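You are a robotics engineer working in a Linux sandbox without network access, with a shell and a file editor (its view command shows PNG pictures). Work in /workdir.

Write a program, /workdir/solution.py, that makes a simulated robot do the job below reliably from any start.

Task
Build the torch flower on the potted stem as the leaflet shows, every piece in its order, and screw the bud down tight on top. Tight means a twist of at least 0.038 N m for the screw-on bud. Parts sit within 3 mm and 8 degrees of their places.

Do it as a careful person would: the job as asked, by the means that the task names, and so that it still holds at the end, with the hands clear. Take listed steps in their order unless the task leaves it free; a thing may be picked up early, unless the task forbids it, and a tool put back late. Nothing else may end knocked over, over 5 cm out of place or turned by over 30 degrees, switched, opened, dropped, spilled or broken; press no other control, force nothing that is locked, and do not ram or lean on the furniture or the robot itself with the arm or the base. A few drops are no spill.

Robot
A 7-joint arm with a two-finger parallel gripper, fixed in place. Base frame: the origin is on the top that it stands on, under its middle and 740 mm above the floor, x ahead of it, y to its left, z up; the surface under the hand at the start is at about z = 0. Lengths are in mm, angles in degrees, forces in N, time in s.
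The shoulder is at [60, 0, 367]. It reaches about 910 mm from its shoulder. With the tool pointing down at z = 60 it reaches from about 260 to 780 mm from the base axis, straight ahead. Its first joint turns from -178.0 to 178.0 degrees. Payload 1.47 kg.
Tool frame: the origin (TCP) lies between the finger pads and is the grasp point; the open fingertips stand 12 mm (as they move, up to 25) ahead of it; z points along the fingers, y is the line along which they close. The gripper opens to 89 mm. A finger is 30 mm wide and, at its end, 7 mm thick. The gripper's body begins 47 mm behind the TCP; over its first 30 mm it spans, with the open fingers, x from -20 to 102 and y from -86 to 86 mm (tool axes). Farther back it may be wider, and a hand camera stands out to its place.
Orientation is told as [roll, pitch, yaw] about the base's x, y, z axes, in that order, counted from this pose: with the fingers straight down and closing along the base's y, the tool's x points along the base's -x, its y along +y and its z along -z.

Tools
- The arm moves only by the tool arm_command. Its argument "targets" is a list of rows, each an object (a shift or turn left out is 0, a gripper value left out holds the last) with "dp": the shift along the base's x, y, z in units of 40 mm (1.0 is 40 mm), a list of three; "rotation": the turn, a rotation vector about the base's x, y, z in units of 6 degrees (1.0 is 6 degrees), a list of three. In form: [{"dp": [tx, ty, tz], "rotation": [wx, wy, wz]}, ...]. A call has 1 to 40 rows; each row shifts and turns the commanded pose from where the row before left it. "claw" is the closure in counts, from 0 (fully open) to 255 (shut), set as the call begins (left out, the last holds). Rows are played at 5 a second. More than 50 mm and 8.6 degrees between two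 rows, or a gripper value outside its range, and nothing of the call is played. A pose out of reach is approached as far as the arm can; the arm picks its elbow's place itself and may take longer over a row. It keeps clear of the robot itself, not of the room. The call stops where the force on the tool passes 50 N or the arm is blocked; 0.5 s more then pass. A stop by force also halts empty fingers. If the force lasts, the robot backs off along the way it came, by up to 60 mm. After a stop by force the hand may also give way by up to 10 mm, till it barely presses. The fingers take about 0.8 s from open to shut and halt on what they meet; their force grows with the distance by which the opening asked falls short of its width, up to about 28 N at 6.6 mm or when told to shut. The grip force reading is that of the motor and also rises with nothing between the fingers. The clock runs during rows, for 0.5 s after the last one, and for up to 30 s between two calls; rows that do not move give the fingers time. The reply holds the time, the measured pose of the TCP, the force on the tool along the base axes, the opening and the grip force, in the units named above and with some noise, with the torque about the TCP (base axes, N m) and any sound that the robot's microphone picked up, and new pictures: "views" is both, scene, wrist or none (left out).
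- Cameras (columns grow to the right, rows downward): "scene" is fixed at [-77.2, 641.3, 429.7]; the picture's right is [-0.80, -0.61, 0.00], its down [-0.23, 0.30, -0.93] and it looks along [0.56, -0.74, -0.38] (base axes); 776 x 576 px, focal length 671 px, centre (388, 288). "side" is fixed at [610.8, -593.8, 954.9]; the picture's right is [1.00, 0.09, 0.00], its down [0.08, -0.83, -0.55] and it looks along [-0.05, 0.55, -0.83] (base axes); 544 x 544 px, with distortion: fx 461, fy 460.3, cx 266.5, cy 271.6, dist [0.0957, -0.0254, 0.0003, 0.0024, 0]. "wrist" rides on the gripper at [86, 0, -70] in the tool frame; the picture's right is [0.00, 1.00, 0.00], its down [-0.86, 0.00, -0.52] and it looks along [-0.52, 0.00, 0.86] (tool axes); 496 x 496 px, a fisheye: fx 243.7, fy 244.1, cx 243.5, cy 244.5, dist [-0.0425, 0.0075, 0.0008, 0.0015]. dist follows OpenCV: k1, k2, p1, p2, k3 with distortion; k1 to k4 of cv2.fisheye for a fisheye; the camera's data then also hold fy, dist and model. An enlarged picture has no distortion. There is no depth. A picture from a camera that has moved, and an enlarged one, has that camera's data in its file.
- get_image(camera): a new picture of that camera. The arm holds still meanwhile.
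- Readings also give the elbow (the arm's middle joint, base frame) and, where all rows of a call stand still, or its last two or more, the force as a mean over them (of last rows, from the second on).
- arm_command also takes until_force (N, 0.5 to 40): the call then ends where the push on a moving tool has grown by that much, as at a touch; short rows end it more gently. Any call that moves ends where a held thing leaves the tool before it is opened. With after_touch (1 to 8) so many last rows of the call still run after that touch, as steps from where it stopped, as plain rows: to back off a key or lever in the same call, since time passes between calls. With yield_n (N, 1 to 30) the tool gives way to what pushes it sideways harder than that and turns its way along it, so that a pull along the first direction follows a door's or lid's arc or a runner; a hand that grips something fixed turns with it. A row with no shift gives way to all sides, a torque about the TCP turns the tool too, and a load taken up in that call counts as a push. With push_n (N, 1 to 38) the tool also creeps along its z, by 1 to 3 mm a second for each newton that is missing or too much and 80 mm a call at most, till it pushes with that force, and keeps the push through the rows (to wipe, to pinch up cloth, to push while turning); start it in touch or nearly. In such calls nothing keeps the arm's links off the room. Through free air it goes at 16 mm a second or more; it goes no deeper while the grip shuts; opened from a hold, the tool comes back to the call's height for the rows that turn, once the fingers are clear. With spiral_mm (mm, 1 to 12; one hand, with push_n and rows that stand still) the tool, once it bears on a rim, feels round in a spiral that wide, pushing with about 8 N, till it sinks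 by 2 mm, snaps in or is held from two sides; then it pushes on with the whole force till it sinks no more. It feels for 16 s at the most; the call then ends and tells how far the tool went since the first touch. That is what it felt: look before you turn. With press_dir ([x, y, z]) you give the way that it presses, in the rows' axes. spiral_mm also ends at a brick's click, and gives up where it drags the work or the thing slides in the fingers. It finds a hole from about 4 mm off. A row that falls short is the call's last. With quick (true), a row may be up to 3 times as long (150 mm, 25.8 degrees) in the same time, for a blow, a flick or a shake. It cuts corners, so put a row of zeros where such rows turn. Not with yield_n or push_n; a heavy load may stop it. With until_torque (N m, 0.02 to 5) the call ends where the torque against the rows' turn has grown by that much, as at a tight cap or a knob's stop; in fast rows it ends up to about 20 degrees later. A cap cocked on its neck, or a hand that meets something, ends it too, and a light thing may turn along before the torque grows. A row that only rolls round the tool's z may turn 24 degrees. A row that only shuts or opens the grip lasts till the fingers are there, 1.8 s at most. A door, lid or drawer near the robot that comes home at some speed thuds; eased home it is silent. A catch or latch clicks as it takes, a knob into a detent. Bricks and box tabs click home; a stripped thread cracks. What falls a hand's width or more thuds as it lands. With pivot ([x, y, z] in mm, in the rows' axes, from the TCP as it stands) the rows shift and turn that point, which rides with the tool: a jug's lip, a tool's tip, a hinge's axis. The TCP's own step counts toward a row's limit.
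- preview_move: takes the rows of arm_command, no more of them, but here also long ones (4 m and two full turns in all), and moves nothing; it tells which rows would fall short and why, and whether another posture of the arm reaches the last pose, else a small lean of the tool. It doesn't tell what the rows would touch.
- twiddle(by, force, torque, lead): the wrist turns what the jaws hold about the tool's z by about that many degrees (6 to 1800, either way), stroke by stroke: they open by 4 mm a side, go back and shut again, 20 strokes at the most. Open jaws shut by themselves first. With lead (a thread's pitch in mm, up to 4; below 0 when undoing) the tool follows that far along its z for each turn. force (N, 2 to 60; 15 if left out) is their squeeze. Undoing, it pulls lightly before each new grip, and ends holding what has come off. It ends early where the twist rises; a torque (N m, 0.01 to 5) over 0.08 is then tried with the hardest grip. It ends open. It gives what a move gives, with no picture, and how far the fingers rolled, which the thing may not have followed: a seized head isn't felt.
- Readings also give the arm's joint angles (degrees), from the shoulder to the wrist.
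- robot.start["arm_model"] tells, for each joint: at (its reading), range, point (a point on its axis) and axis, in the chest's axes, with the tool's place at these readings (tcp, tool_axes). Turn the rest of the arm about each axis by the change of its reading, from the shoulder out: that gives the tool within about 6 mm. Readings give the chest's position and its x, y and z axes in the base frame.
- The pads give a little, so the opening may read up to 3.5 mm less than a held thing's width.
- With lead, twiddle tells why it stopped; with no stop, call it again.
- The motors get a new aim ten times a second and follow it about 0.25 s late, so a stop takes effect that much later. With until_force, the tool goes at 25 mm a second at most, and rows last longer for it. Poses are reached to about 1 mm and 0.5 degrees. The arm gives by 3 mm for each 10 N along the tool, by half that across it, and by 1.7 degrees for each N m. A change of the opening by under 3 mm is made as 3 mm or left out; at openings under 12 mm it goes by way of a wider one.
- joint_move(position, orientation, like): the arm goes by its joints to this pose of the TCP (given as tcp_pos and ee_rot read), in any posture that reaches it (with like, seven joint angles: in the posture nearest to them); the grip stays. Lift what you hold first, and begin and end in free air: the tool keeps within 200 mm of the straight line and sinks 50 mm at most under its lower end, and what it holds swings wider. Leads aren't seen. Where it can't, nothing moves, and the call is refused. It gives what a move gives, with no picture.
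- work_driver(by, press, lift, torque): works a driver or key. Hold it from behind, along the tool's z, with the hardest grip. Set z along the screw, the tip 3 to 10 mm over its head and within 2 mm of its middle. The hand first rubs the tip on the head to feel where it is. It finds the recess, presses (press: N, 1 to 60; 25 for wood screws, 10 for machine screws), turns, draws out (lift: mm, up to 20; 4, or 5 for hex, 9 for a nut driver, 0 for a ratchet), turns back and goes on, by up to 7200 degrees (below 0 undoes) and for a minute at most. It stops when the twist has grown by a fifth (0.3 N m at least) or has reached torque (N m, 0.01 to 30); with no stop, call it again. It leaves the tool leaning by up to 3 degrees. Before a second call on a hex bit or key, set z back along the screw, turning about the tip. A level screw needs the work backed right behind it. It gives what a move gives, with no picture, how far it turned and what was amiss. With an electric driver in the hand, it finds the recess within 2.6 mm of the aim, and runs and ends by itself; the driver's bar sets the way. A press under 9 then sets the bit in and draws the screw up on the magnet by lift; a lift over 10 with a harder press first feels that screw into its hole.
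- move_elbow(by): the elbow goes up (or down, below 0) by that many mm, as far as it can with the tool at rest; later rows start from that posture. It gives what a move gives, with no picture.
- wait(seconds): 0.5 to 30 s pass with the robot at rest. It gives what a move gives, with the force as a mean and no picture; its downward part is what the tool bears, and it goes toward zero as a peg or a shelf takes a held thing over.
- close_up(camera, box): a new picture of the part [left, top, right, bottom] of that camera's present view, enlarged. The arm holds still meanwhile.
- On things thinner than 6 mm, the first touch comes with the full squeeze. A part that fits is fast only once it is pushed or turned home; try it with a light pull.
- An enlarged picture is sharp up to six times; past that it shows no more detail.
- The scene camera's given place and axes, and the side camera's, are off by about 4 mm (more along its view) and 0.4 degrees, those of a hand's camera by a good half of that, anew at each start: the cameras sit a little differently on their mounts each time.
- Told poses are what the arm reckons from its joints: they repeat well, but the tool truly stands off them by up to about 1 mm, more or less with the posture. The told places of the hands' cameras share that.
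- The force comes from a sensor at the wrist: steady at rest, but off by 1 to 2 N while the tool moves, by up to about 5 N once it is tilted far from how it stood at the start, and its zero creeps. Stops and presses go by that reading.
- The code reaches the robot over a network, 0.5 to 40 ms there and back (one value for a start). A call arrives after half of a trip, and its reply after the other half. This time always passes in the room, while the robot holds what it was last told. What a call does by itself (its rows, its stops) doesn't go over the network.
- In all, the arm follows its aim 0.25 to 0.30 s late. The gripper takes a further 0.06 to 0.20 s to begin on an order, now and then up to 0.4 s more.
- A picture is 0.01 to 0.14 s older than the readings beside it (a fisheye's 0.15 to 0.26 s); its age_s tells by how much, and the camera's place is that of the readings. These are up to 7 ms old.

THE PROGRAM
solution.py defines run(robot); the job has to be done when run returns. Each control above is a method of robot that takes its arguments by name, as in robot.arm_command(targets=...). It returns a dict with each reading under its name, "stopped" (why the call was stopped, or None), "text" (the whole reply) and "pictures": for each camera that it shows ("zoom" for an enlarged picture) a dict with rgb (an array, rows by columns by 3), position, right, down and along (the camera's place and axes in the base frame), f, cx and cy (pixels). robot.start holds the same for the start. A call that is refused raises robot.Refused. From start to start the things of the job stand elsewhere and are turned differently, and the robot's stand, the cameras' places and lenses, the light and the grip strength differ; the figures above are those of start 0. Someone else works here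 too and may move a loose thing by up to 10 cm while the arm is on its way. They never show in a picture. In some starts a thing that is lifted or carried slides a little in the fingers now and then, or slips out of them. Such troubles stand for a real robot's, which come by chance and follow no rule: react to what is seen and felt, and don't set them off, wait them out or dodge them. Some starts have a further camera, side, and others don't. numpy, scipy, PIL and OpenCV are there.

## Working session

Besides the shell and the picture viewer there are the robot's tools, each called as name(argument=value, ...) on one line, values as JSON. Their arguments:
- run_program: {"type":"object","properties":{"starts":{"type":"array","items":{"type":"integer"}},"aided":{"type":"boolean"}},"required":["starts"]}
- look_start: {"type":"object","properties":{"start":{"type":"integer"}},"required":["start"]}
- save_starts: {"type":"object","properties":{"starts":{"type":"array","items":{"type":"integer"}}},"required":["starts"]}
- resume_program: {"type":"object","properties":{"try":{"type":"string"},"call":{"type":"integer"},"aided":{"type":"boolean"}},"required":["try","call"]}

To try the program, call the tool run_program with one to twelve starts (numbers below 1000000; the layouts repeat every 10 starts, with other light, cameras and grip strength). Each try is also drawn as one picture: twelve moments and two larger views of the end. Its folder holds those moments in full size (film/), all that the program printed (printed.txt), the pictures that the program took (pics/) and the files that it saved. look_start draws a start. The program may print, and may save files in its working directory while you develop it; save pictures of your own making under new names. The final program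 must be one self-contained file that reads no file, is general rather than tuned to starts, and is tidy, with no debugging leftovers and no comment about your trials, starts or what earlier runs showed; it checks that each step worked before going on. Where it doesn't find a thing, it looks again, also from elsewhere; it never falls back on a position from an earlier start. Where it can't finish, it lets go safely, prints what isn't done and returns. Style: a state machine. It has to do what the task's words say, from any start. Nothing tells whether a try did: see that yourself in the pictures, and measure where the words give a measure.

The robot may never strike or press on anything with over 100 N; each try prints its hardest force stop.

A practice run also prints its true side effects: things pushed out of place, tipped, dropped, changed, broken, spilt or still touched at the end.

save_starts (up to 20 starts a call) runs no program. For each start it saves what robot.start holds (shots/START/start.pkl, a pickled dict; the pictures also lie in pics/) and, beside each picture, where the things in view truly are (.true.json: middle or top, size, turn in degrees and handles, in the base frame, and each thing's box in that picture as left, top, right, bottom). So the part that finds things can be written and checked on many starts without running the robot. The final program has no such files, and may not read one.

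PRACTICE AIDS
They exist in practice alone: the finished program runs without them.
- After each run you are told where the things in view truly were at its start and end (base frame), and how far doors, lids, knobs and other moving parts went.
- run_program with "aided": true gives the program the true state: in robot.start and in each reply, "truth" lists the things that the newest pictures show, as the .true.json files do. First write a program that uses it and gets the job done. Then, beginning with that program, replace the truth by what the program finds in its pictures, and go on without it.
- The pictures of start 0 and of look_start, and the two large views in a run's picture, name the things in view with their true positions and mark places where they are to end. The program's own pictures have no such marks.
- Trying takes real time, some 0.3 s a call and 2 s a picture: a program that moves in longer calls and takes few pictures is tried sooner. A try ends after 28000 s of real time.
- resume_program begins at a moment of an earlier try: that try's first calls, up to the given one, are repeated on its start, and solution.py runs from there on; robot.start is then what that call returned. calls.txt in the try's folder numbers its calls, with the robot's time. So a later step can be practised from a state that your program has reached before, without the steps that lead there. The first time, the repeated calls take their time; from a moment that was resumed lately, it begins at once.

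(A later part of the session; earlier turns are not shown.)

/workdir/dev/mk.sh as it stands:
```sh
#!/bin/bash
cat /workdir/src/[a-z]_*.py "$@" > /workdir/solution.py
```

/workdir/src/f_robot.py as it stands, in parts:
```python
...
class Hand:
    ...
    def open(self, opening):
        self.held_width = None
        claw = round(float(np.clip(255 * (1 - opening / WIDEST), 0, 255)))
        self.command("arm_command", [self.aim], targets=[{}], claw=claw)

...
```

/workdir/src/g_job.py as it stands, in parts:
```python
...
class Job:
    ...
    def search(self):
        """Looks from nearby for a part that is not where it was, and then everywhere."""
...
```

```bash
cd /workdir && cat src/e_plan.py
```

```text
# ---------------------------------------------------------------------------------------------
# Planning.  Each grasp is weighed at the part and at the stem together.
# ---------------------------------------------------------------------------------------------

LEANS = np.array([-60, -45, -36, -28, -15, 0, 10, 20, 30, 38, 46, 55, 62, 70, 80, 90, 105, 120])
HEADINGS = np.arange(0, 360, 10)
SIGHT_LINE = 44.0  # the lean at which the hand camera looks along a held part's bore
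APPROACH = 45.0
CARRY_LEVEL = STEM_TOP + 25
BASE = np.array([60.0, 0, 0])
PLATE = np.array([(-137, -137, 65), (137, 217, 102)], float)
SHELF_DEPTH, SHELF_CLEAR = 240.0, 575.0  # a shelf hangs on the wall; the arm's axis keeps this low
SAFE_DEPTH = 580.0  # up to this far from the wall, a part does not roll off the table
COLUMNS = [(0, 0, 128, 102), (60, 0, 66, 420), (-90, 168, 36, 900)]


class Room:
    """The heights of all that the hand has to keep off, on a grid over the table.

    The plate of the robot's stand floats above the table, so things may lie under its edge.
    A snug room leaves next to no margins: the fingertips may just touch.
    """

    CELL = Ground.CELL / 2

    def __init__(self, fixed, things=(), snug=False):
        heights = np.maximum(fixed, cv2.dilate(np.minimum(fixed, BOARD_TOP), disc(not snug)))
        for thing in things:
            np.maximum.at(heights, self.cells(thing.points), thing.points[:, 2])
        self.beneath = cv2.dilate(heights, disc(2 - snug)) - 1.5 * snug
        (x0, x1), (y0, y1) = self.cells(PLATE)
        np.maximum(heights[x0:x1 + 1, y0:y1 + 1], PLATE[1, 2], out=heights[x0:x1 + 1, y0:y1 + 1])
        self.near = cv2.dilate(heights, disc(2 - snug)) - 1.5 * snug
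        self.wide = cv2.dilate(heights, np.ones((17, 17)))
        self.widest = np.maximum(cv2.dilate(heights, np.ones((47, 47))),
                                 cv2.dilate(fixed * (fixed >= WALL), np.ones((75, 75))))
        free = Ground.START + 10 * self.CELL * np.argwhere(fixed[::10, ::10] < WALL)
        ways = turn(UP, np.arange(-100, 101, 2))[:, :3, 0]
        depths = np.percentile(free @ ways[:, :2].T, 99.5, axis=0)
        self.to_wall, self.wall = ways[depths.argmin()], depths.min()

    @classmethod
    def fixtures(cls, furniture, boards, things):
        """The grid for the furniture, the boards and the robot's own columns."""
        size = (2 * Ground.COUNT,) * 2
        steps = Ground.START + cls.CELL * np.arange(size[0])
        points = lattice(steps, steps, [0])
        heights = cv2.resize(furniture, size, interpolation=cv2.INTER_NEAREST).ravel()
        for middle, radius in [(0 * UP, 340)] + [(t.middle, t.kind.radius + 30) for t in things]:
            heights[(heights > 100) & (norm((points - middle)[:, :2]) < radius)] = 0
        for where, halves in boards:
            inside = (np.abs(carry(inverse(where), points)[:, :2]) < halves - 3).all(1)
            heights[inside] = np.maximum(heights[inside], BOARD_TOP)
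        for x, y, radius, height in COLUMNS:
            heights[norm(points - (x, y, 0)) < radius] = height
        return heights.reshape(size).astype(np.float32)

    @classmethod
    def cells(cls, points):
        cells = ((points[..., :2] - Ground.START) / cls.CELL + 0.5).astype(np.int32)
        cells = np.clip(cells, 0, 2 * Ground.COUNT - 1)
        return cells[..., 0], cells[..., 1]

    def gap(self, points, heights):
        """How high the lowest of each set of points is above what lies under it."""
        return (points[..., 2] - heights[self.cells(points)]).min(-1)

    def hand_gap(self, tools, skin):
        gaps = []
        for some in np.array_split(tools, 1 + len(tools) // 400):
            points = carry(some, skin)
            cells, z = self.cells(points), points[..., 2]
            gaps.append((z - np.where(z < PLATE[0, 2], self.beneath[cells], self.near[cells])).min(1))
        return np.concatenate(gaps)

    def headroom(self, links):
        before_shelf = np.maximum(self.wall - SHELF_DEPTH - links @ self.to_wall, 0)
        return (SHELF_CLEAR + before_shelf - links[..., 2]).min(-1)

    def clears_arm(self, arm, joints):
        links = arm.links(joints)
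        return (self.gap(links, self.widest) > 50) & (self.headroom(links) > -6)


def stem_room(held, width):
    """How much stem may stand above the base of a held part before it meets the hand."""
    steps = np.arange(0, 210, 3.0)
    blocked = box_gap(carry(held, steps[:, None] * UP), BODY_BOXES) < 6.5
    blocked |= box_gap(carry(held, steps[:, None] * UP), finger_boxes(width)) < 4
    return np.where(blocked.any(-1), steps[blocked.argmax(-1)], steps[-1])


class Jaws:
    """The hand as it closes on a thing of some width."""

    def __init__(self, width):
        self.width, self.opening = width, width + (9 if width < 20 else 12)
        self.skin = hand_skin(self.opening, width)


def hand_front(boxes):
    """How far the hand reaches ahead of the TCP, for each millimetre across the tool."""
    front = np.full((301, 301), -999.0)
    for (x0, y0, _), (x1, y1, z) in boxes:
        patch = front[math.floor(x0) + 149:math.ceil(x1) + 152, math.ceil(y0) + 150:math.floor(y1) + 151]
        np.maximum(patch, z, out=patch)
    return front


class Grasps(Jaws):
    """All the ways to take one grip on a part: poses of the tool in the part's frame.

    For each: its lean, the length along which the pads bear, how nearly the hand brushes
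    the rest of the part (0 to 1), and how much stem may stand above the part.
    """

    def __init__(self, kind, half, low, high, headings):
        super().__init__(2 * half)
        middle, tip = (low + high) / 2 * UP, tip_reach(self.width)
        stiff = kind.points[kind.points[:, 1] > (-7.5 if kind is BOW else -np.inf)]
        root = 7 * unit(stiff * (1, 1, 0)) + 2.5 * UP
        solid = np.concatenate([root + share * (stiff - root) for share in (0.4, 0.7, 1)])
        solid = solid[np.unique(np.round(solid / 1.7), axis=0, return_index=True)[1]]
        fronts = (hand_front(hand_boxes(self.opening, self.width + 1 + 2 * kind.soft)),
                  hand_front(hand_boxes(self.opening) + [[-2.5], [2.5]]))

        found = []
        for lean, across in itertools.product(LEANS, (-19, -15, -11, -6, 0, 6, 11, 15, 19)):
            axes = tool_axes(headings, lean)
            local = carry(inverse(axes), solid - middle) + (across, 0, 0)
            x, y = np.moveaxis(np.round(local[..., :2]).astype(int) + 150, -1, 0)
            deepest, roomy = ((front[x, y] - local[..., 2]).max(1) + 0.3 for front in fronts)
            for along in tip - np.array([-6, -3, -0.5, 1.5, 3.5, 6, 9, 14]):
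                for k in np.flatnonzero(deepest < along + 2.5):
                    depth = max(along, deepest[k])
                    found.append((axes[k], (across, 0, depth), lean, min(max(roomy[k] - depth, 0) / 6, 1)))
        axes, spots, leans, brushes = (np.array(column) for column in zip(*found))
        poses = pose(middle) @ axes @ pose(-spots)

        heights = np.linspace(low, high, 40)
        x, _, z = np.moveaxis(carry(inverse(poses), heights[:, None] * UP), -1, 0)
        inside = np.minimum(np.minimum(15 - abs(x), tip - z), (11 - abs(x) + tip - z) / 1.4)
        contact = np.mean(np.clip(inside / 1.5, 0, 1), -1) * (high - low)
        keep = contact > 1.5
        self.poses, self.leans, self.contact, self.brushes = (a[keep] for a in (poses, leans, contact, brushes))
        self.stem_room = np.concatenate([stem_room(inverse(some), self.width)
                                         for some in np.array_split(self.poses, 20)])


@functools.cache
def grasps_of(kind):
    return [Grasps(kind, *grip) for grip in kind.grips]


def azimuth(point):
    return math.degrees(math.atan2(point[1] - BASE[1], point[0] - BASE[0]))


def outward(tools):
    return unit((tools[..., :3, 3] - BASE) * (1, 1, 0))


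def backed_off(tools):
    return tools @ pose((0, 0, -APPROACH))


def aloft(tools, points, level=CARRY_LEVEL):
    """The tools raised till their points pass over the stem, and drawn away from the arm's base."""
    rise = np.maximum(level - carry(tools, points)[..., 2].min(-1), 0)
    cramped = np.maximum(290 - norm(tools[..., :2, 3] - BASE[:2]), 0)
    return raised(shifted(tools, cramped[..., None] * outward(tools)), rise)


def way_out(points):
    """The shortest level shift that takes points from under the plate of the robot's stand."""
    low, high = PLATE[0] - (4, 4, 99), PLATE[1] + 4
    covered = points[((points > low) & (points < high)).all(1)]
    if not len(covered):
        return 0 * UP
    return min([*np.diag(low - covered.max(0))[:2], *np.diag(high - covered.min(0))[:2]], key=norm)


def postures_over(arm, tools, highs, room):
    """Postures high over the tools from which the arm can go down and in, and the worst strain."""
    over, strain = arm.postures(highs)
    joints, descent = over, backed_off(tools) - highs
    for step in [highs + share * descent for share in (0.33, 0.67, 1)] + [tools]:
        higher = joints
        joints, reached = arm.solve(step, higher, 14)
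        fine = reached & (np.abs(joints - higher).max(-1) < 0.9) & room.clears_arm(arm, joints)
        strain = np.where(fine, np.maximum(strain, arm.strain(joints)), np.inf)
    return over, np.where(room.clears_arm(arm, over), strain, np.inf)


def likeness(picks, tried):
    """A cost for poses that are like some which have not worked."""
    return sum(8 * np.exp(-(angle_between(picks, failed) / 35) ** 2) * (distance(picks, failed) < 50)
               for failed in tried)


@dataclasses.dataclass
class Plan:
    """A grasp: the tool's poses at the part and where it goes, and the arm's postures over them."""
    cost: float
    thing: Thing
    jaws: Jaws
    pick: np.ndarray
    over_pick: np.ndarray
    home: np.ndarray
    over_home: np.ndarray
    to_stem: bool = True


def approaches(arm, room, picks, skin):
    """Postures over each pick, and the strain of coming in from there (infinite: no way)."""
    hovers = backed_off(picks)
    highs = aloft(hovers, skin)
    joints, strain = postures_over(arm, picks, highs, room)
    for share in (0, 0.25, 0.5, 0.75):
        strain[room.gap(carry(hovers + share * (highs - hovers), skin), room.near) < 2] = np.inf
    return joints, strain


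def roomy_place(room, kind, around):
    """A place near a point and well within the table's edge, with room all round a part."""
    steps = np.arange(-350, 351, 10)
    shifts = lattice(steps, steps, [0])
    places = around + shifts
    merit = -0.15 * norm(shifts) - 999 * (abs(norm(places - BASE) - 460) > 150)
    merit -= 3 * np.maximum(room.wall - places @ room.to_wall - SAFE_DEPTH, 0)
    for height, wanted in ((0, kind.extent + 55), (60, 190)):
        free = cv2.distanceTransform(np.uint8(room.near <= height), cv2.DIST_L2, 5) * Room.CELL
        merit += np.minimum(free[room.cells(places)], wanted)
    return places[merit.argmax()]


def pinch_spots(thing):
    """Where level jaws bear evenly on a part, across its middle or an end: (cost, back, place, width)."""
    for back in np.arange(0, 360, 5):
        frame = placed(tool_axes(back, 0), thing.middle)
        local = carry(inverse(frame), thing.points)
        for x in (0, local[:, 0].min())[:1 + (thing.kind.extent > 40)]:
            band = local[abs(local[:, 0] - x) < 15]
            low, high = band[:, 1].min(), band[:, 1].max()
            one, other = (band[abs(band[:, 1] - end) < 1] for end in (low, high))
            skew = norm(one[:, None, ::2] - other[:, ::2]).min()
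            if 12 < high - low < WIDEST - 13 and skew < 4:
                place = carry(frame, (one.mean(0) + other.mean(0))[None] / 2)[0]
                yield skew + abs(x) / 10, back, place, high - low


def pinches(room, thing, leans):
    """Ways to pinch a part however it lies: (cost, jaws, lean, the tool's pose)."""
    on_pad = lattice((0, -5, 5, -9, 9, -11.5, 11.5, -13, 13), [0], (14, 9, 5, 3, 1.5))
    depths = np.minimum(15 - abs(on_pad[:, 0]), on_pad[:, 2])
    for cost, back, place, width in pinch_spots(thing):
        jaws = Jaws(width)
        boxes = hand_boxes(jaws.opening, width + 2)
        for lean in leans:
            tools = placed(tool_axes(back, lean), place) @ pose(on_pad - (0, 0, tip_reach(width)))
            free = np.flatnonzero(room.hand_gap(tools, jaws.skin) > 0.6)
            for i in free[np.argsort(-depths[free])]:
                if box_gap(carry(inverse(tools[i]), thing.points[::4]), boxes).min() > 0:
                    yield cost + 15 / depths[i] + abs(lean) / 40, jaws, lean, tools[i]
                    break


def plan_aside(arm, room, thing, place, tried, right_it):
    """The best pinch that takes a part to a place, and may right it if it is upside down."""
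    upside_down = right_it and tilt(thing.pose) > 115 and not thing.kind.two_way
    leans = (60, 52, 44) if upside_down else (0, 12, 25, 40, 55, -12, -25, -40)
    options = [(cost + likeness(pick, tried), jaws, lean, pick)
               for cost, jaws, lean, pick in pinches(room, thing, leans)]
    best, yaws = None, np.arange(-135, 181, 45)
    for cost, jaws, lean, pick in sorted(options, key=lambda option: option[0]):
        if best and cost + 2 > best.cost:
            break
        rolled = turn(pick[:3, 1], -(lean + 55) * upside_down) @ pose(-thing.middle)
        lowest = min(carry(rolled, thing.points)[:, 2].min(), carry(rolled @ pick, jaws.skin)[:, 2].min() - 1)
        homes = pose(place - lowest * UP) @ turn(UP, yaws) @ rolled @ pick
        joints, strain = approaches(arm, room, np.concatenate([pick[None], homes]), jaws.skin)
        costs = cost + strain[0] + strain[1:] + abs(yaws) / 90 + upside_down * tilt(rolled @ thing.pose) / 8
        i = costs.argmin()
        if costs[i] < (best.cost if best else np.inf):
            best = Plan(costs[i], thing, jaws, pick, joints[0], homes[i], joints[1 + i], False)
    return best


class Planner:
    """Finds the best way to bring a part to any of its seats on the stem.

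    room holds all but the part itself; stack_room also leaves out the stem.
    tried are poses of the tool that have not worked.
    """

    def __init__(self, arm, seats, room, stack_room, tried, on_stem):
        self.arm, self.seats, self.room, self.stack_room = arm, seats, room, stack_room
        self.tried, self.on_stem = tried, on_stem
        self.level, self.fall_cost = seats[0, 2, 3], 0.04 if len(seats) > 9 else 0.12
        tools = placed(tool_axes(HEADINGS[:, None], LEANS), seats[0, :3, 3] + 22 * UP)
        self.joints, self.strain = postures_over(
            arm, tools, raised(tools, CARRY_LEVEL - self.level), stack_room)

    def best(self, thing):
        starts = thing.pose @ flips(thing.kind)[:1 if self.on_stem else 2]
        best = None
        for start, grasps in itertools.product(starts, grasps_of(thing.kind)):
            costs, homes, over_homes = self.weigh(thing.kind, start, grasps)
            order = np.argsort(costs)[:np.isfinite(costs).sum()]
            for batch in np.array_split(order, 1 + len(order) // 1000):
                if not len(batch) or (best and costs[batch[0]] + 0.5 > best.cost):
                    break
                for i, more, joints in self.feasible(Thing(thing.kind, start), grasps, batch, homes):
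                    if not best or costs[i] + more < best.cost:
                        best = Plan(costs[i] + more, Thing(thing.kind, start), grasps,
                                    start @ grasps.poses[i], joints, homes[i], over_homes[i])
        return best

    def drops(self, grasps):
        return np.maximum(0, STEM_TOP - self.level - grasps.stem_room)

    def weigh(self, kind, start, grasps):
        """Each grasp's cost before obstacles, with its best pose and posture at the stem."""
        sideways = grasps.poses[:, :3, 1] @ np.swapaxes(self.seats[:, :3, :3], 1, 2)
        backs = np.round(np.degrees(np.arctan2(-sideways[..., 0], sideways[..., 1])) / 10)
        backs, leans = backs.astype(int) % 36, np.searchsorted(LEANS, grasps.leans)
        seat = self.strain[backs, leans].argmin(0)
        cells = backs[seat, np.arange(len(seat))], leans
        picks, drops = start @ grasps.poses, self.drops(grasps)
        costs = (self.strain[cells] + 22 / grasps.contact + self.fall_cost * drops + (drops > 3)
                 + ((180 - tilt(picks)) / 50) ** 2 + (picks[:, 2, 1] / 0.26) ** 2
                 + (9 if kind.soft else 3) * np.sin(np.radians(grasps.leans - SIGHT_LINE)) ** 2
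                 + (grasps.leans / 90) ** 2 + 2 * grasps.brushes + (grasps.leans < -10) * (6 if kind is BUD else 1))
        costs[(tilt(picks) < 100) | (drops > (0 if self.on_stem else STEM_TOP - self.level - 3))] = np.inf
        return costs + likeness(picks, self.tried), self.seats[seat] @ grasps.poses, self.joints[cells]

    def feasible(self, thing, grasps, batch, homes):
        """Those of a batch that the room and the arm allow, with their added cost and posture."""
        picks = thing.pose @ grasps.poses[batch]
        gaps = self.room.hand_gap(picks, grasps.skin)
        free = np.flatnonzero(gaps > 0.6)
        ways = np.round(picks[free, :3, 1:3].reshape(-1, 6) * 8)
        alike = np.unique(np.c_[ways, gaps[free] > 1.8], axis=0, return_index=True)[1]
        batch, picks, gaps = batch[free[alike]], picks[free[alike]], gaps[free[alike]]
        if not len(batch):
            return []
        joints, costs = approaches(self.arm, self.room, picks, grasps.skin)
        short = 0.6 - self.stack_room.hand_gap(
            raised(homes[batch], self.drops(grasps)[batch]), grasps.skin)
        costs[short > (-2.5 if thing.kind is BUD else 0 if self.on_stem else 60)] = np.inf
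        costs += 1.2 / gaps + self.fall_cost * np.maximum(short, 0)
        return [option for option in zip(batch, costs, joints) if option[1] < np.inf]
```

```bash
cd /workdir && cat dev/tw.py; for s in 100 101 102 103; do echo == $s; python - <<EOF
import re
L=open('/workdir/runs/042_start$s/log.txt').read().split('\n')
on=False; out=[]
for l in L:
    if l.startswith('TIGHTEN'): on=True; out=[]
    elif on and l.startswith('   c'):
        m=re.search(r" F \[(.*?)\] T (\S+) w",l); out.append(f"{float(m[2]):.2f}/{float(m[1].split(',')[2]):.0f}")
    elif on and l.startswith('  turned'): print(l.strip(),' '.join(out)); on=False
EOF
done
```

```text
import sys,re,glob,numpy as np,pickle
R=[]
for f in sorted(sum([glob.glob(f'/workdir/runs/{a}*/log.txt') for a in sys.argv[1:]],[])):
    st='';stop=None;S=[]
    for l in open(f):
        if l[0].isupper():
            st=l.split()[0]
            if st=='TIGHTEN' and stop is not None: S.append(dict(rem=rem,turned=turned,zero=zero,T=[],step=[]))
        if ' rel ' in l:
            w=l.split(); rel=float(w[-1]); turned=float(w[1]); zero=float(w[3]); stop=rel if stop is None else stop; rem=(rel-stop+20)%360-20
        m=re.search(r"'targets': ([24])\} .* T (\S+) w 2",l)
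        if st=='TIGHTEN' and m and S: S[-1]['T'].append(float(m.group(2))-S[-1]['zero']); S[-1]['step'].append(int(m.group(1)))
    S=[s for s in S if s['turned']>2000]
    if S: R.append((f.split('/')[-2],S)); print(f.split('/')[-2][4:],' | '.join(f"r{s['rem']:.0f}: "+' '.join(f"{t*100:.0f}" for t in s['T']) for s in S))
pickle.dump(R,open('/tmp/tw.pkl','wb'))
== 100
turned 2151 zero 0.003 z 226.4 0.00/6 0.01/6 0.01/5 0.01/6 0.02/5 0.02/5 0.03/5 0.03/5
turned 2171 zero 0.010 z 226.1 -0.04/6 0.00/6 0.02/6 0.06/5 0.04/5 0.04/5 0.02/7 0.07/5
turned 2187 zero 0.010 z 225.9 -0.02/7 0.06/8 0.07/7 0.07/7 0.08/7 0.06/7 0.04/7 0.09/7
turned 2187 zero 0.010 z 225.8 -0.02/7 0.03/7 0.15/6 0.12/6 0.01/-0 0.01/-0
== 101
turned 2147 zero -0.010 z 226.4 -0.02/5 -0.02/5 0.01/5 0.01/5 0.02/4 0.02/5 0.00/4 0.01/4
turned 2147 zero -0.005 z 226.5 -0.03/7 0.02/7 0.00/7 0.00/6 0.07/6 0.07/5 0.06/6 0.00/0 0.00/0
== 102
turned 2153 zero 0.007 z 226.1 0.02/5 -0.02/5 -0.01/5 -0.01/4 0.01/5 0.03/4 0.02/4 0.04/4
turned 2168 zero -0.003 z 225.9 0.01/7 0.06/6 0.03/8 0.04/6 0.00/6 0.03/6 0.02/6 0.09/5
turned 2168 zero -0.010 z 225.9 0.00/8 0.07/8 0.08/8 0.05/8 0.00/0 0.01/0
== 103
turned 2147 zero 0.000 z 226.3 0.01/5 0.01/6 0.01/6 0.02/6 0.03/4 0.02/5 0.05/4 0.04/4
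turned 2147 zero 0.010 z 226.1 0.02/8 0.03/8 0.03/8 0.04/8 0.04/8 0.07/7 0.04/7 0.26/7 0.00/0 0.00/-0
```

View /workdir/runs/042_start100/film.png

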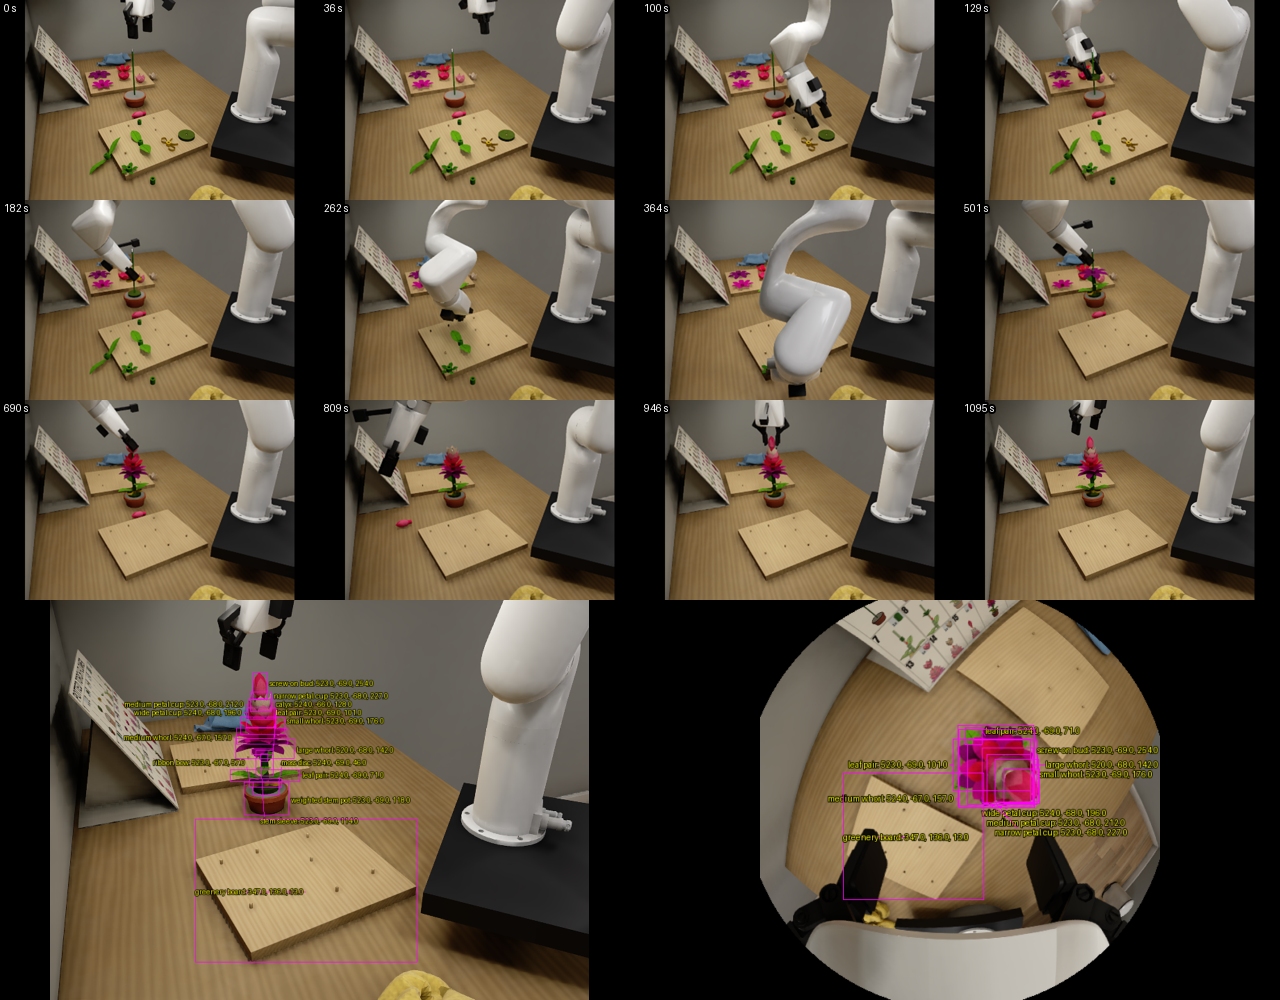

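```bash
cd /workdir && python dev/tw.py 031 032 033 034 035 036 037 038 039 04; for r in runs/03[1-9]* runs/04[01]*; do grep " rel " $r/log.txt | awk -v r=$r '{for(i=1;i<=NF;i++) if($i=="rel"){y=$(i-1)}; if(NR==1)a=y; b=y} END{if(NR)printf "%s:%d ", substr(r,6), a-b}'; done
```

```text
start76 r36: -0 2 -0 1 2 2 2 | r12: 2 3 2 2 5 3 4 | r3: 2 3 6 6 5 2 3 | r0: 6 10
start78 r33: 1 0 0 -1 -1 4 5 | r11: -5 1 4 7 19
start86 r36: 0 0 2 2 2 4 4 | r10: 1 6 4 3 3 4 -2 | r2: 8 6 8
start87 r42: 1 1 0 2 1 1 3 | r16: 4 5 2 4 4 4 6 | r3: 6 -0 -1 1 5 2 5 | r0: 5 6 3 16
start89 r37: 0 1 0 -1 3 -2 -1 | r13: 7 6 4 6 6 9
start80 r36: -1 -3 -4 -3 1 2 3 | r10: 3 7 0 3 1 8 8 | r0: 2 5 5 8 4 4 -1 | r0: 4 7 8 9
start81 r39: 1 1 0 3 3 2 -1 | r16: 4 4 5 5 4 6 2 | r2: 10 6 4 12
start82 r34: 1 3 3 3 4 3 6 | r15: 5 6 4 7 5 5 5 | r-1: 11 11
start83 r38: 2 1 1 4 4 3 4 | r17: 4 4 6 4 6 2 4 | r1: 10 11
start84 r33: -1 0 1 1 4 3 5 | r12: 3 5 3 4 3 5 4 | r0: 9 7 3 7 1 13
start85 r38: -0 0 2 4 4 4 5 | r15: 5 4 4 5 7 5 6 | r0: 9 7 9
start88 r35: -0 0 2 2 2 4 4 | r10: 2 3 3 5 3 7 8 | r0: 11 9
start91 r36: -1 1 1 3 2 2 4 | r15: 3 3 4 5 4 2 7 | r2: 6 7 5 5 5 7 7 | r-1: 19 21
start84 r32: 0 1 2 2 4 5 5 | r9: -2 6 2 6 5 4 2 | r0: 8 5 2 7 1 12
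start87 r38: 2 2 2 2 5 5 6 | r12: 6 5 6 6 8 8
031_start76:26 031_start78:1 033_start86:12 033_start87:22 033_start89:3 034_start80:25 034_start81:3 034_start82:3 034_start83:2 035_start84:6 035_start85:1 035_start88:10 035_start91:17 041_start84:11 041_start87:2 grep: runs/032_start0/log.txt: No such file or directory
```

```bash
cd /workdir && bash dev/mk.sh && (python -m pyflakes solution.py 2>/dev/null || echo nopyflakes); awk 'length>100{c[length]++} END{for(k in c) printf "%s:%s ",k,c[k]; print ""}' solution.py; awk 'length>104{print FILENAME":"FNR": "$0}' src/*.py | cut -c1-150; python - <<'EOF'
import ast,re,collections
s=open('/workdir/solution.py').read(); t=ast.parse(s)
names=collections.Counter(re.findall(r'[A-Za-z_]\w*',s))
defs=[n.name for n in ast.walk(t) if isinstance(n,(ast.FunctionDef,ast.ClassDef))]+[n.id for n in ast.walk(t) if isinstance(n,ast.Name) and isinstance(n.ctx,ast.Store)]+[n.attr for n in ast.walk(t) if isinstance(n,ast.Attribute) and isinstance(n.ctx,ast.Store)]+[a.arg for n in ast.walk(t) if isinstance(n,ast.arguments) for a in n.args]
print('once:',sorted({d for d in defs if names[d]==1}))
for f in ast.walk(t):
    if isinstance(f,ast.FunctionDef):
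        st={n.id for n in ast.walk(f) if isinstance(n,ast.Name) and isinstance(n.ctx,ast.Store)}|{a.arg for a in f.args.args}
        ld={n.id for n in ast.walk(f) if isinstance(n,ast.Name) and isinstance(n.ctx,ast.Load)}
        u=st-ld-{'_','self','cls'}
        if u: print(f.name,u)
EOF
```

```text
nopyflakes
101:11 102:8 103:8 104:5 105:6 106:5 107:5 108:2 109:1 110:3 111:2 112:1 116:1 118:1 
src/b_shapes.py:182:     rings = [np.c_[(1 - abs(s)) * rim, np.full(len(rim), BOARD_TOP + s / 20)] for s in np.linspace(1, -1, 15)]
src/d_vision.py:194:     seen = ((at > 4) & (at < view.size - 5)).all(1) & (mask[inner] > mask[outer]) & (blocked[outer] == 0)
src/d_vision.py:402:     lowest = np.float32((turns[:, 2, :3] @ points.T).min(1) + turns[:, 2, 3])[:, None] + np.float32(places[likely, 2])
src/d_vision.py:408:     for candidates, most in ((standing, 2), (order[scores[order] > max(0, 0.7 * scores.max())][:300], 7)):
src/d_vision.py:448:     return sorted((view for view in views if view.shows(point)), key=lambda view: view.pixel_size(point))
src/e_plan.py:107:         patch = front[math.floor(x0) + 149:math.ceil(x1) + 152, math.ceil(y0) + 150:math.floor(y1) + 151]
src/e_plan.py:138:                     found.append((axes[k], (across, 0, depth), lean, min(max(roomy[k] - depth, 0) / 6, 1)))
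src/e_plan.py:147:         self.poses, self.leans, self.contact, self.brushes = (a[keep] for a in (poses, leans, contact, brushes))
src/e_plan.py:240:     """Where level jaws bear evenly on a part, across its middle or an end: (cost, back, place, width)."""
src/e_plan.py:281:         lowest = min(carry(rolled, thing.points)[:, 2].min(), carry(rolled @ pick, jaws.skin)[:, 2].min() - 1)
src/e_plan.py:284:         costs = cost + strain[0] + strain[1:] + abs(yaws) / 90 + upside_down * tilt(rolled @ thing.pose) / 8
src/e_plan.py:335:                  + (grasps.leans / 90) ** 2 + 2 * grasps.brushes + (grasps.leans < -10) * (6 if kind is BUD else 1))
src/e_plan.py:336:         costs[(tilt(picks) < 100) | (drops > (0 if self.on_stem else STEM_TOP - self.level - 3))] = np.inf
src/f_robot.py:62:         if self.held_width and (self.opening < 0.5 * self.held_width or "left" in str(reply["stopped"])):
src/f_robot.py:74:             rows += [{"dp": (shift / count / 40).tolist(), "rotation": (spin / count / 6).tolist()}] * count
src/f_robot.py:182:         orientation = np.degrees(np.arctan2(-rest[[1, 2], [2, 0]], rest[[1, 0], [1, 0]])).tolist() + [yaw]
src/f_robot.py:208:         half = np.clip(1.1 * wide.focal[0] * math.asin(min(radius / norm(point - wide.eye), 0.9)), 21, 150)
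src/f_robot.py:211:         reply = self.robot.close_up(camera="wrist", box=[*corner.tolist(), *(corner + int(2 * half)).tolist()])
src/g_job.py:101:         return raised(self.pot, level) @ turn(UP, self.facing + yaw) @ spins(MOSS if kind is BOW else kind)
src/g_job.py:119:         self.on_stem, self.last_seen, self.tried, self.plans_made, self.adjustments = None, None, [], 0, 0
src/g_job.py:160:         outer = [station(side * b, 412, 28) for b in np.arange(105, -106, -35) - 9 * (self.surveys // 2 % 2)]
src/g_job.py:161:         inner = [station(side * b, 360, -8) for b in np.arange(-88, 89, 35) + 7 * (self.surveys % 3 - 1)]
src/g_job.py:222:             rooms = [(thing, self.room(thing, True, snug), self.room(thing, False, snug)) for thing in things]
src/g_job.py:223:             yield [Planner(arm, self.seats(), *both, tried, False).best(thing) for thing, *both in rooms]
src/g_job.py:339:         for leaning in between(tool, placed(tool_axes(back_of(tool), 25), tool[:3, 3]), (0, 0.35, 0.7, 1)):
src/g_job.py:426:         yaws = sorted(np.arange(-period / 2, period / 2, 12) + period / 2 % 12, key=abs) if kind.folds else [0]
src/g_job.py:474:         turned = axis @ turn(UP, np.linspace(0, error, 2 + int(abs(error) / 3))) @ inverse(axis) @ hand.aim
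once: ['adjust', 'choose', 'finish', 'give_up', 'inspect', 'recover', 'regrip', 'release', 'search', 'survey', 'tighten']
```

```bash
cd /workdir && cp -r src /tmp/src_before_tidy && awk 'length>100 && length<=104{print FILENAME":"FNR": "$0}' src/*.py | cut -c5-150
```

```text
b_shapes.py:122:            [(33.2, 2.2, 9.8, np.array([90, 270])), (10.5, 2.2, 12, np.array([0, 180]))], two_way=True)
c_hand.py:44:         points = lattice(*(np.linspace(a, b, int((b - a) / spacing) + 2) for a, b in zip(low, high)))
c_hand.py:109:             step = drift + (columns @ np.linalg.solve(rows @ columns + 1e-3 * np.eye(6), left))[..., 0]
c_hand.py:118:             joints = joints + np.clip(np.linalg.pinv(levers, 0.03) @ (place - tool[:3, 3]), -0.2, 0.2)
d_vision.py:54:         wood = np.concatenate([view.chroma(smooth(view))[view.colour("wood") * view.unhidden() > 0.5]
d_vision.py:163:         return cv2.dilate(np.unpackbits(bits, count=self.size.prod()).reshape(self.size[::-1]), disc(3))
d_vision.py:192:     outer, inner = (tuple(np.clip(np.round(at + step * normals), 0, view.size - 1).astype(int).T[::-1])
d_vision.py:221:     plain = plain * here / (here + 8) * (0.04 + 0.3 * inside + 0.66 * np.maximum(inside - outside, 0))
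d_vision.py:261:             columns = np.c_[np.cross(rows[:, :3] - middle, rows[:, 3:6]) @ axes, rows[:, 3:6] @ axes,
d_vision.py:328:             found.append((middle, radius, area, view.chroma(blurred(view.rgb[window]))[rows, columns]))
d_vision.py:334:     sizes = {"green": (0, 200), "yellow": (0, 70), "pink": (0, 250), "beige": (11, 45), "pot": (35, 90)}
d_vision.py:390:         cells = np.clip(local[..., :2] / local[..., 2:] * float(depth / cell) + side / 2, 0, side - 1)
d_vision.py:410:             if len(chosen) < most and all(misfit(kind, poses[i], other)[1] > 22 for other in chosen):
d_vision.py:434:     """Tells whether a part is in sight, and its colour ends at its outline as a cloth's would not."""
d_vision.py:567:         cells = (carry(frame, lattice(self.steps, self.steps, [0]))[:, 1::-1] - self.START) / self.CELL
d_vision.py:590:         return np.where(cv2.dilate(cloth, disc(4)), CLOTH * cv2.dilate(taken, disc(4)), WALL * taken)
e_plan.py:75:             gaps.append((z - np.where(z < PLATE[0, 2], self.beneath[cells], self.near[cells])).min(1))
e_plan.py:199:     return sum(8 * np.exp(-(angle_between(picks, failed) / 35) ** 2) * (distance(picks, failed) < 50)
e_plan.py:315:                 for i, more, joints in self.feasible(Thing(thing.kind, start), grasps, batch, homes):
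e_plan.py:337:         return costs + likeness(picks, self.tried), self.seats[seat] @ grasps.poses, self.joints[cells]
f_robot.py:121:         """Turns about the tool's z, following the thread if it holds; tells whether it got round."""
f_robot.py:184:             there = self.command("joint_move", [target], position=(target[:3, 3] - self.bias).tolist(),
f_robot.py:194:         seat = pose(picture["position"], squared_up([picture[k] for k in ("right", "down", "along")]))
g_job.py:74:                 state = {State.GIVE_UP: State.FINISH, State.FINISH: State.END}.get(state, State.RECOVER)
g_job.py:95:         return Room(self.fixed, self.plant(stem) + [t for t in self.loose if t is not without], snug)
g_job.py:150:             found = find_part(kind, views, plant + self.loose, around, 0.6 if self.surveys < 3 else 0.5)
g_job.py:169:         self.fixed = Room.fixtures(ground.furniture(), ground.boards(tiles), self.plant() + self.loose)
g_job.py:193:         self.pot = calibrate(hand.lens, self.pot, [(POT, v) for v in pots] + [(STEM, v) for v in stems])
g_job.py:239:         self.plan, self.chosen = min(zip(plans, things), key=lambda p: p[0].cost if p[0] else math.inf)
g_job.py:350:         return aloft(tool, np.concatenate([self.plan.jaws.skin, carry(self.held, self.kind.points)]))
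g_job.py:495:         if self.see_bud([hand.look_at(self.on_stem.middle, 42)]) is None or hand.feel([(grip, 5)], 3):
g_job.py:548:         """After a move that did not get through: lets go of what is held, and goes on from there."""
```

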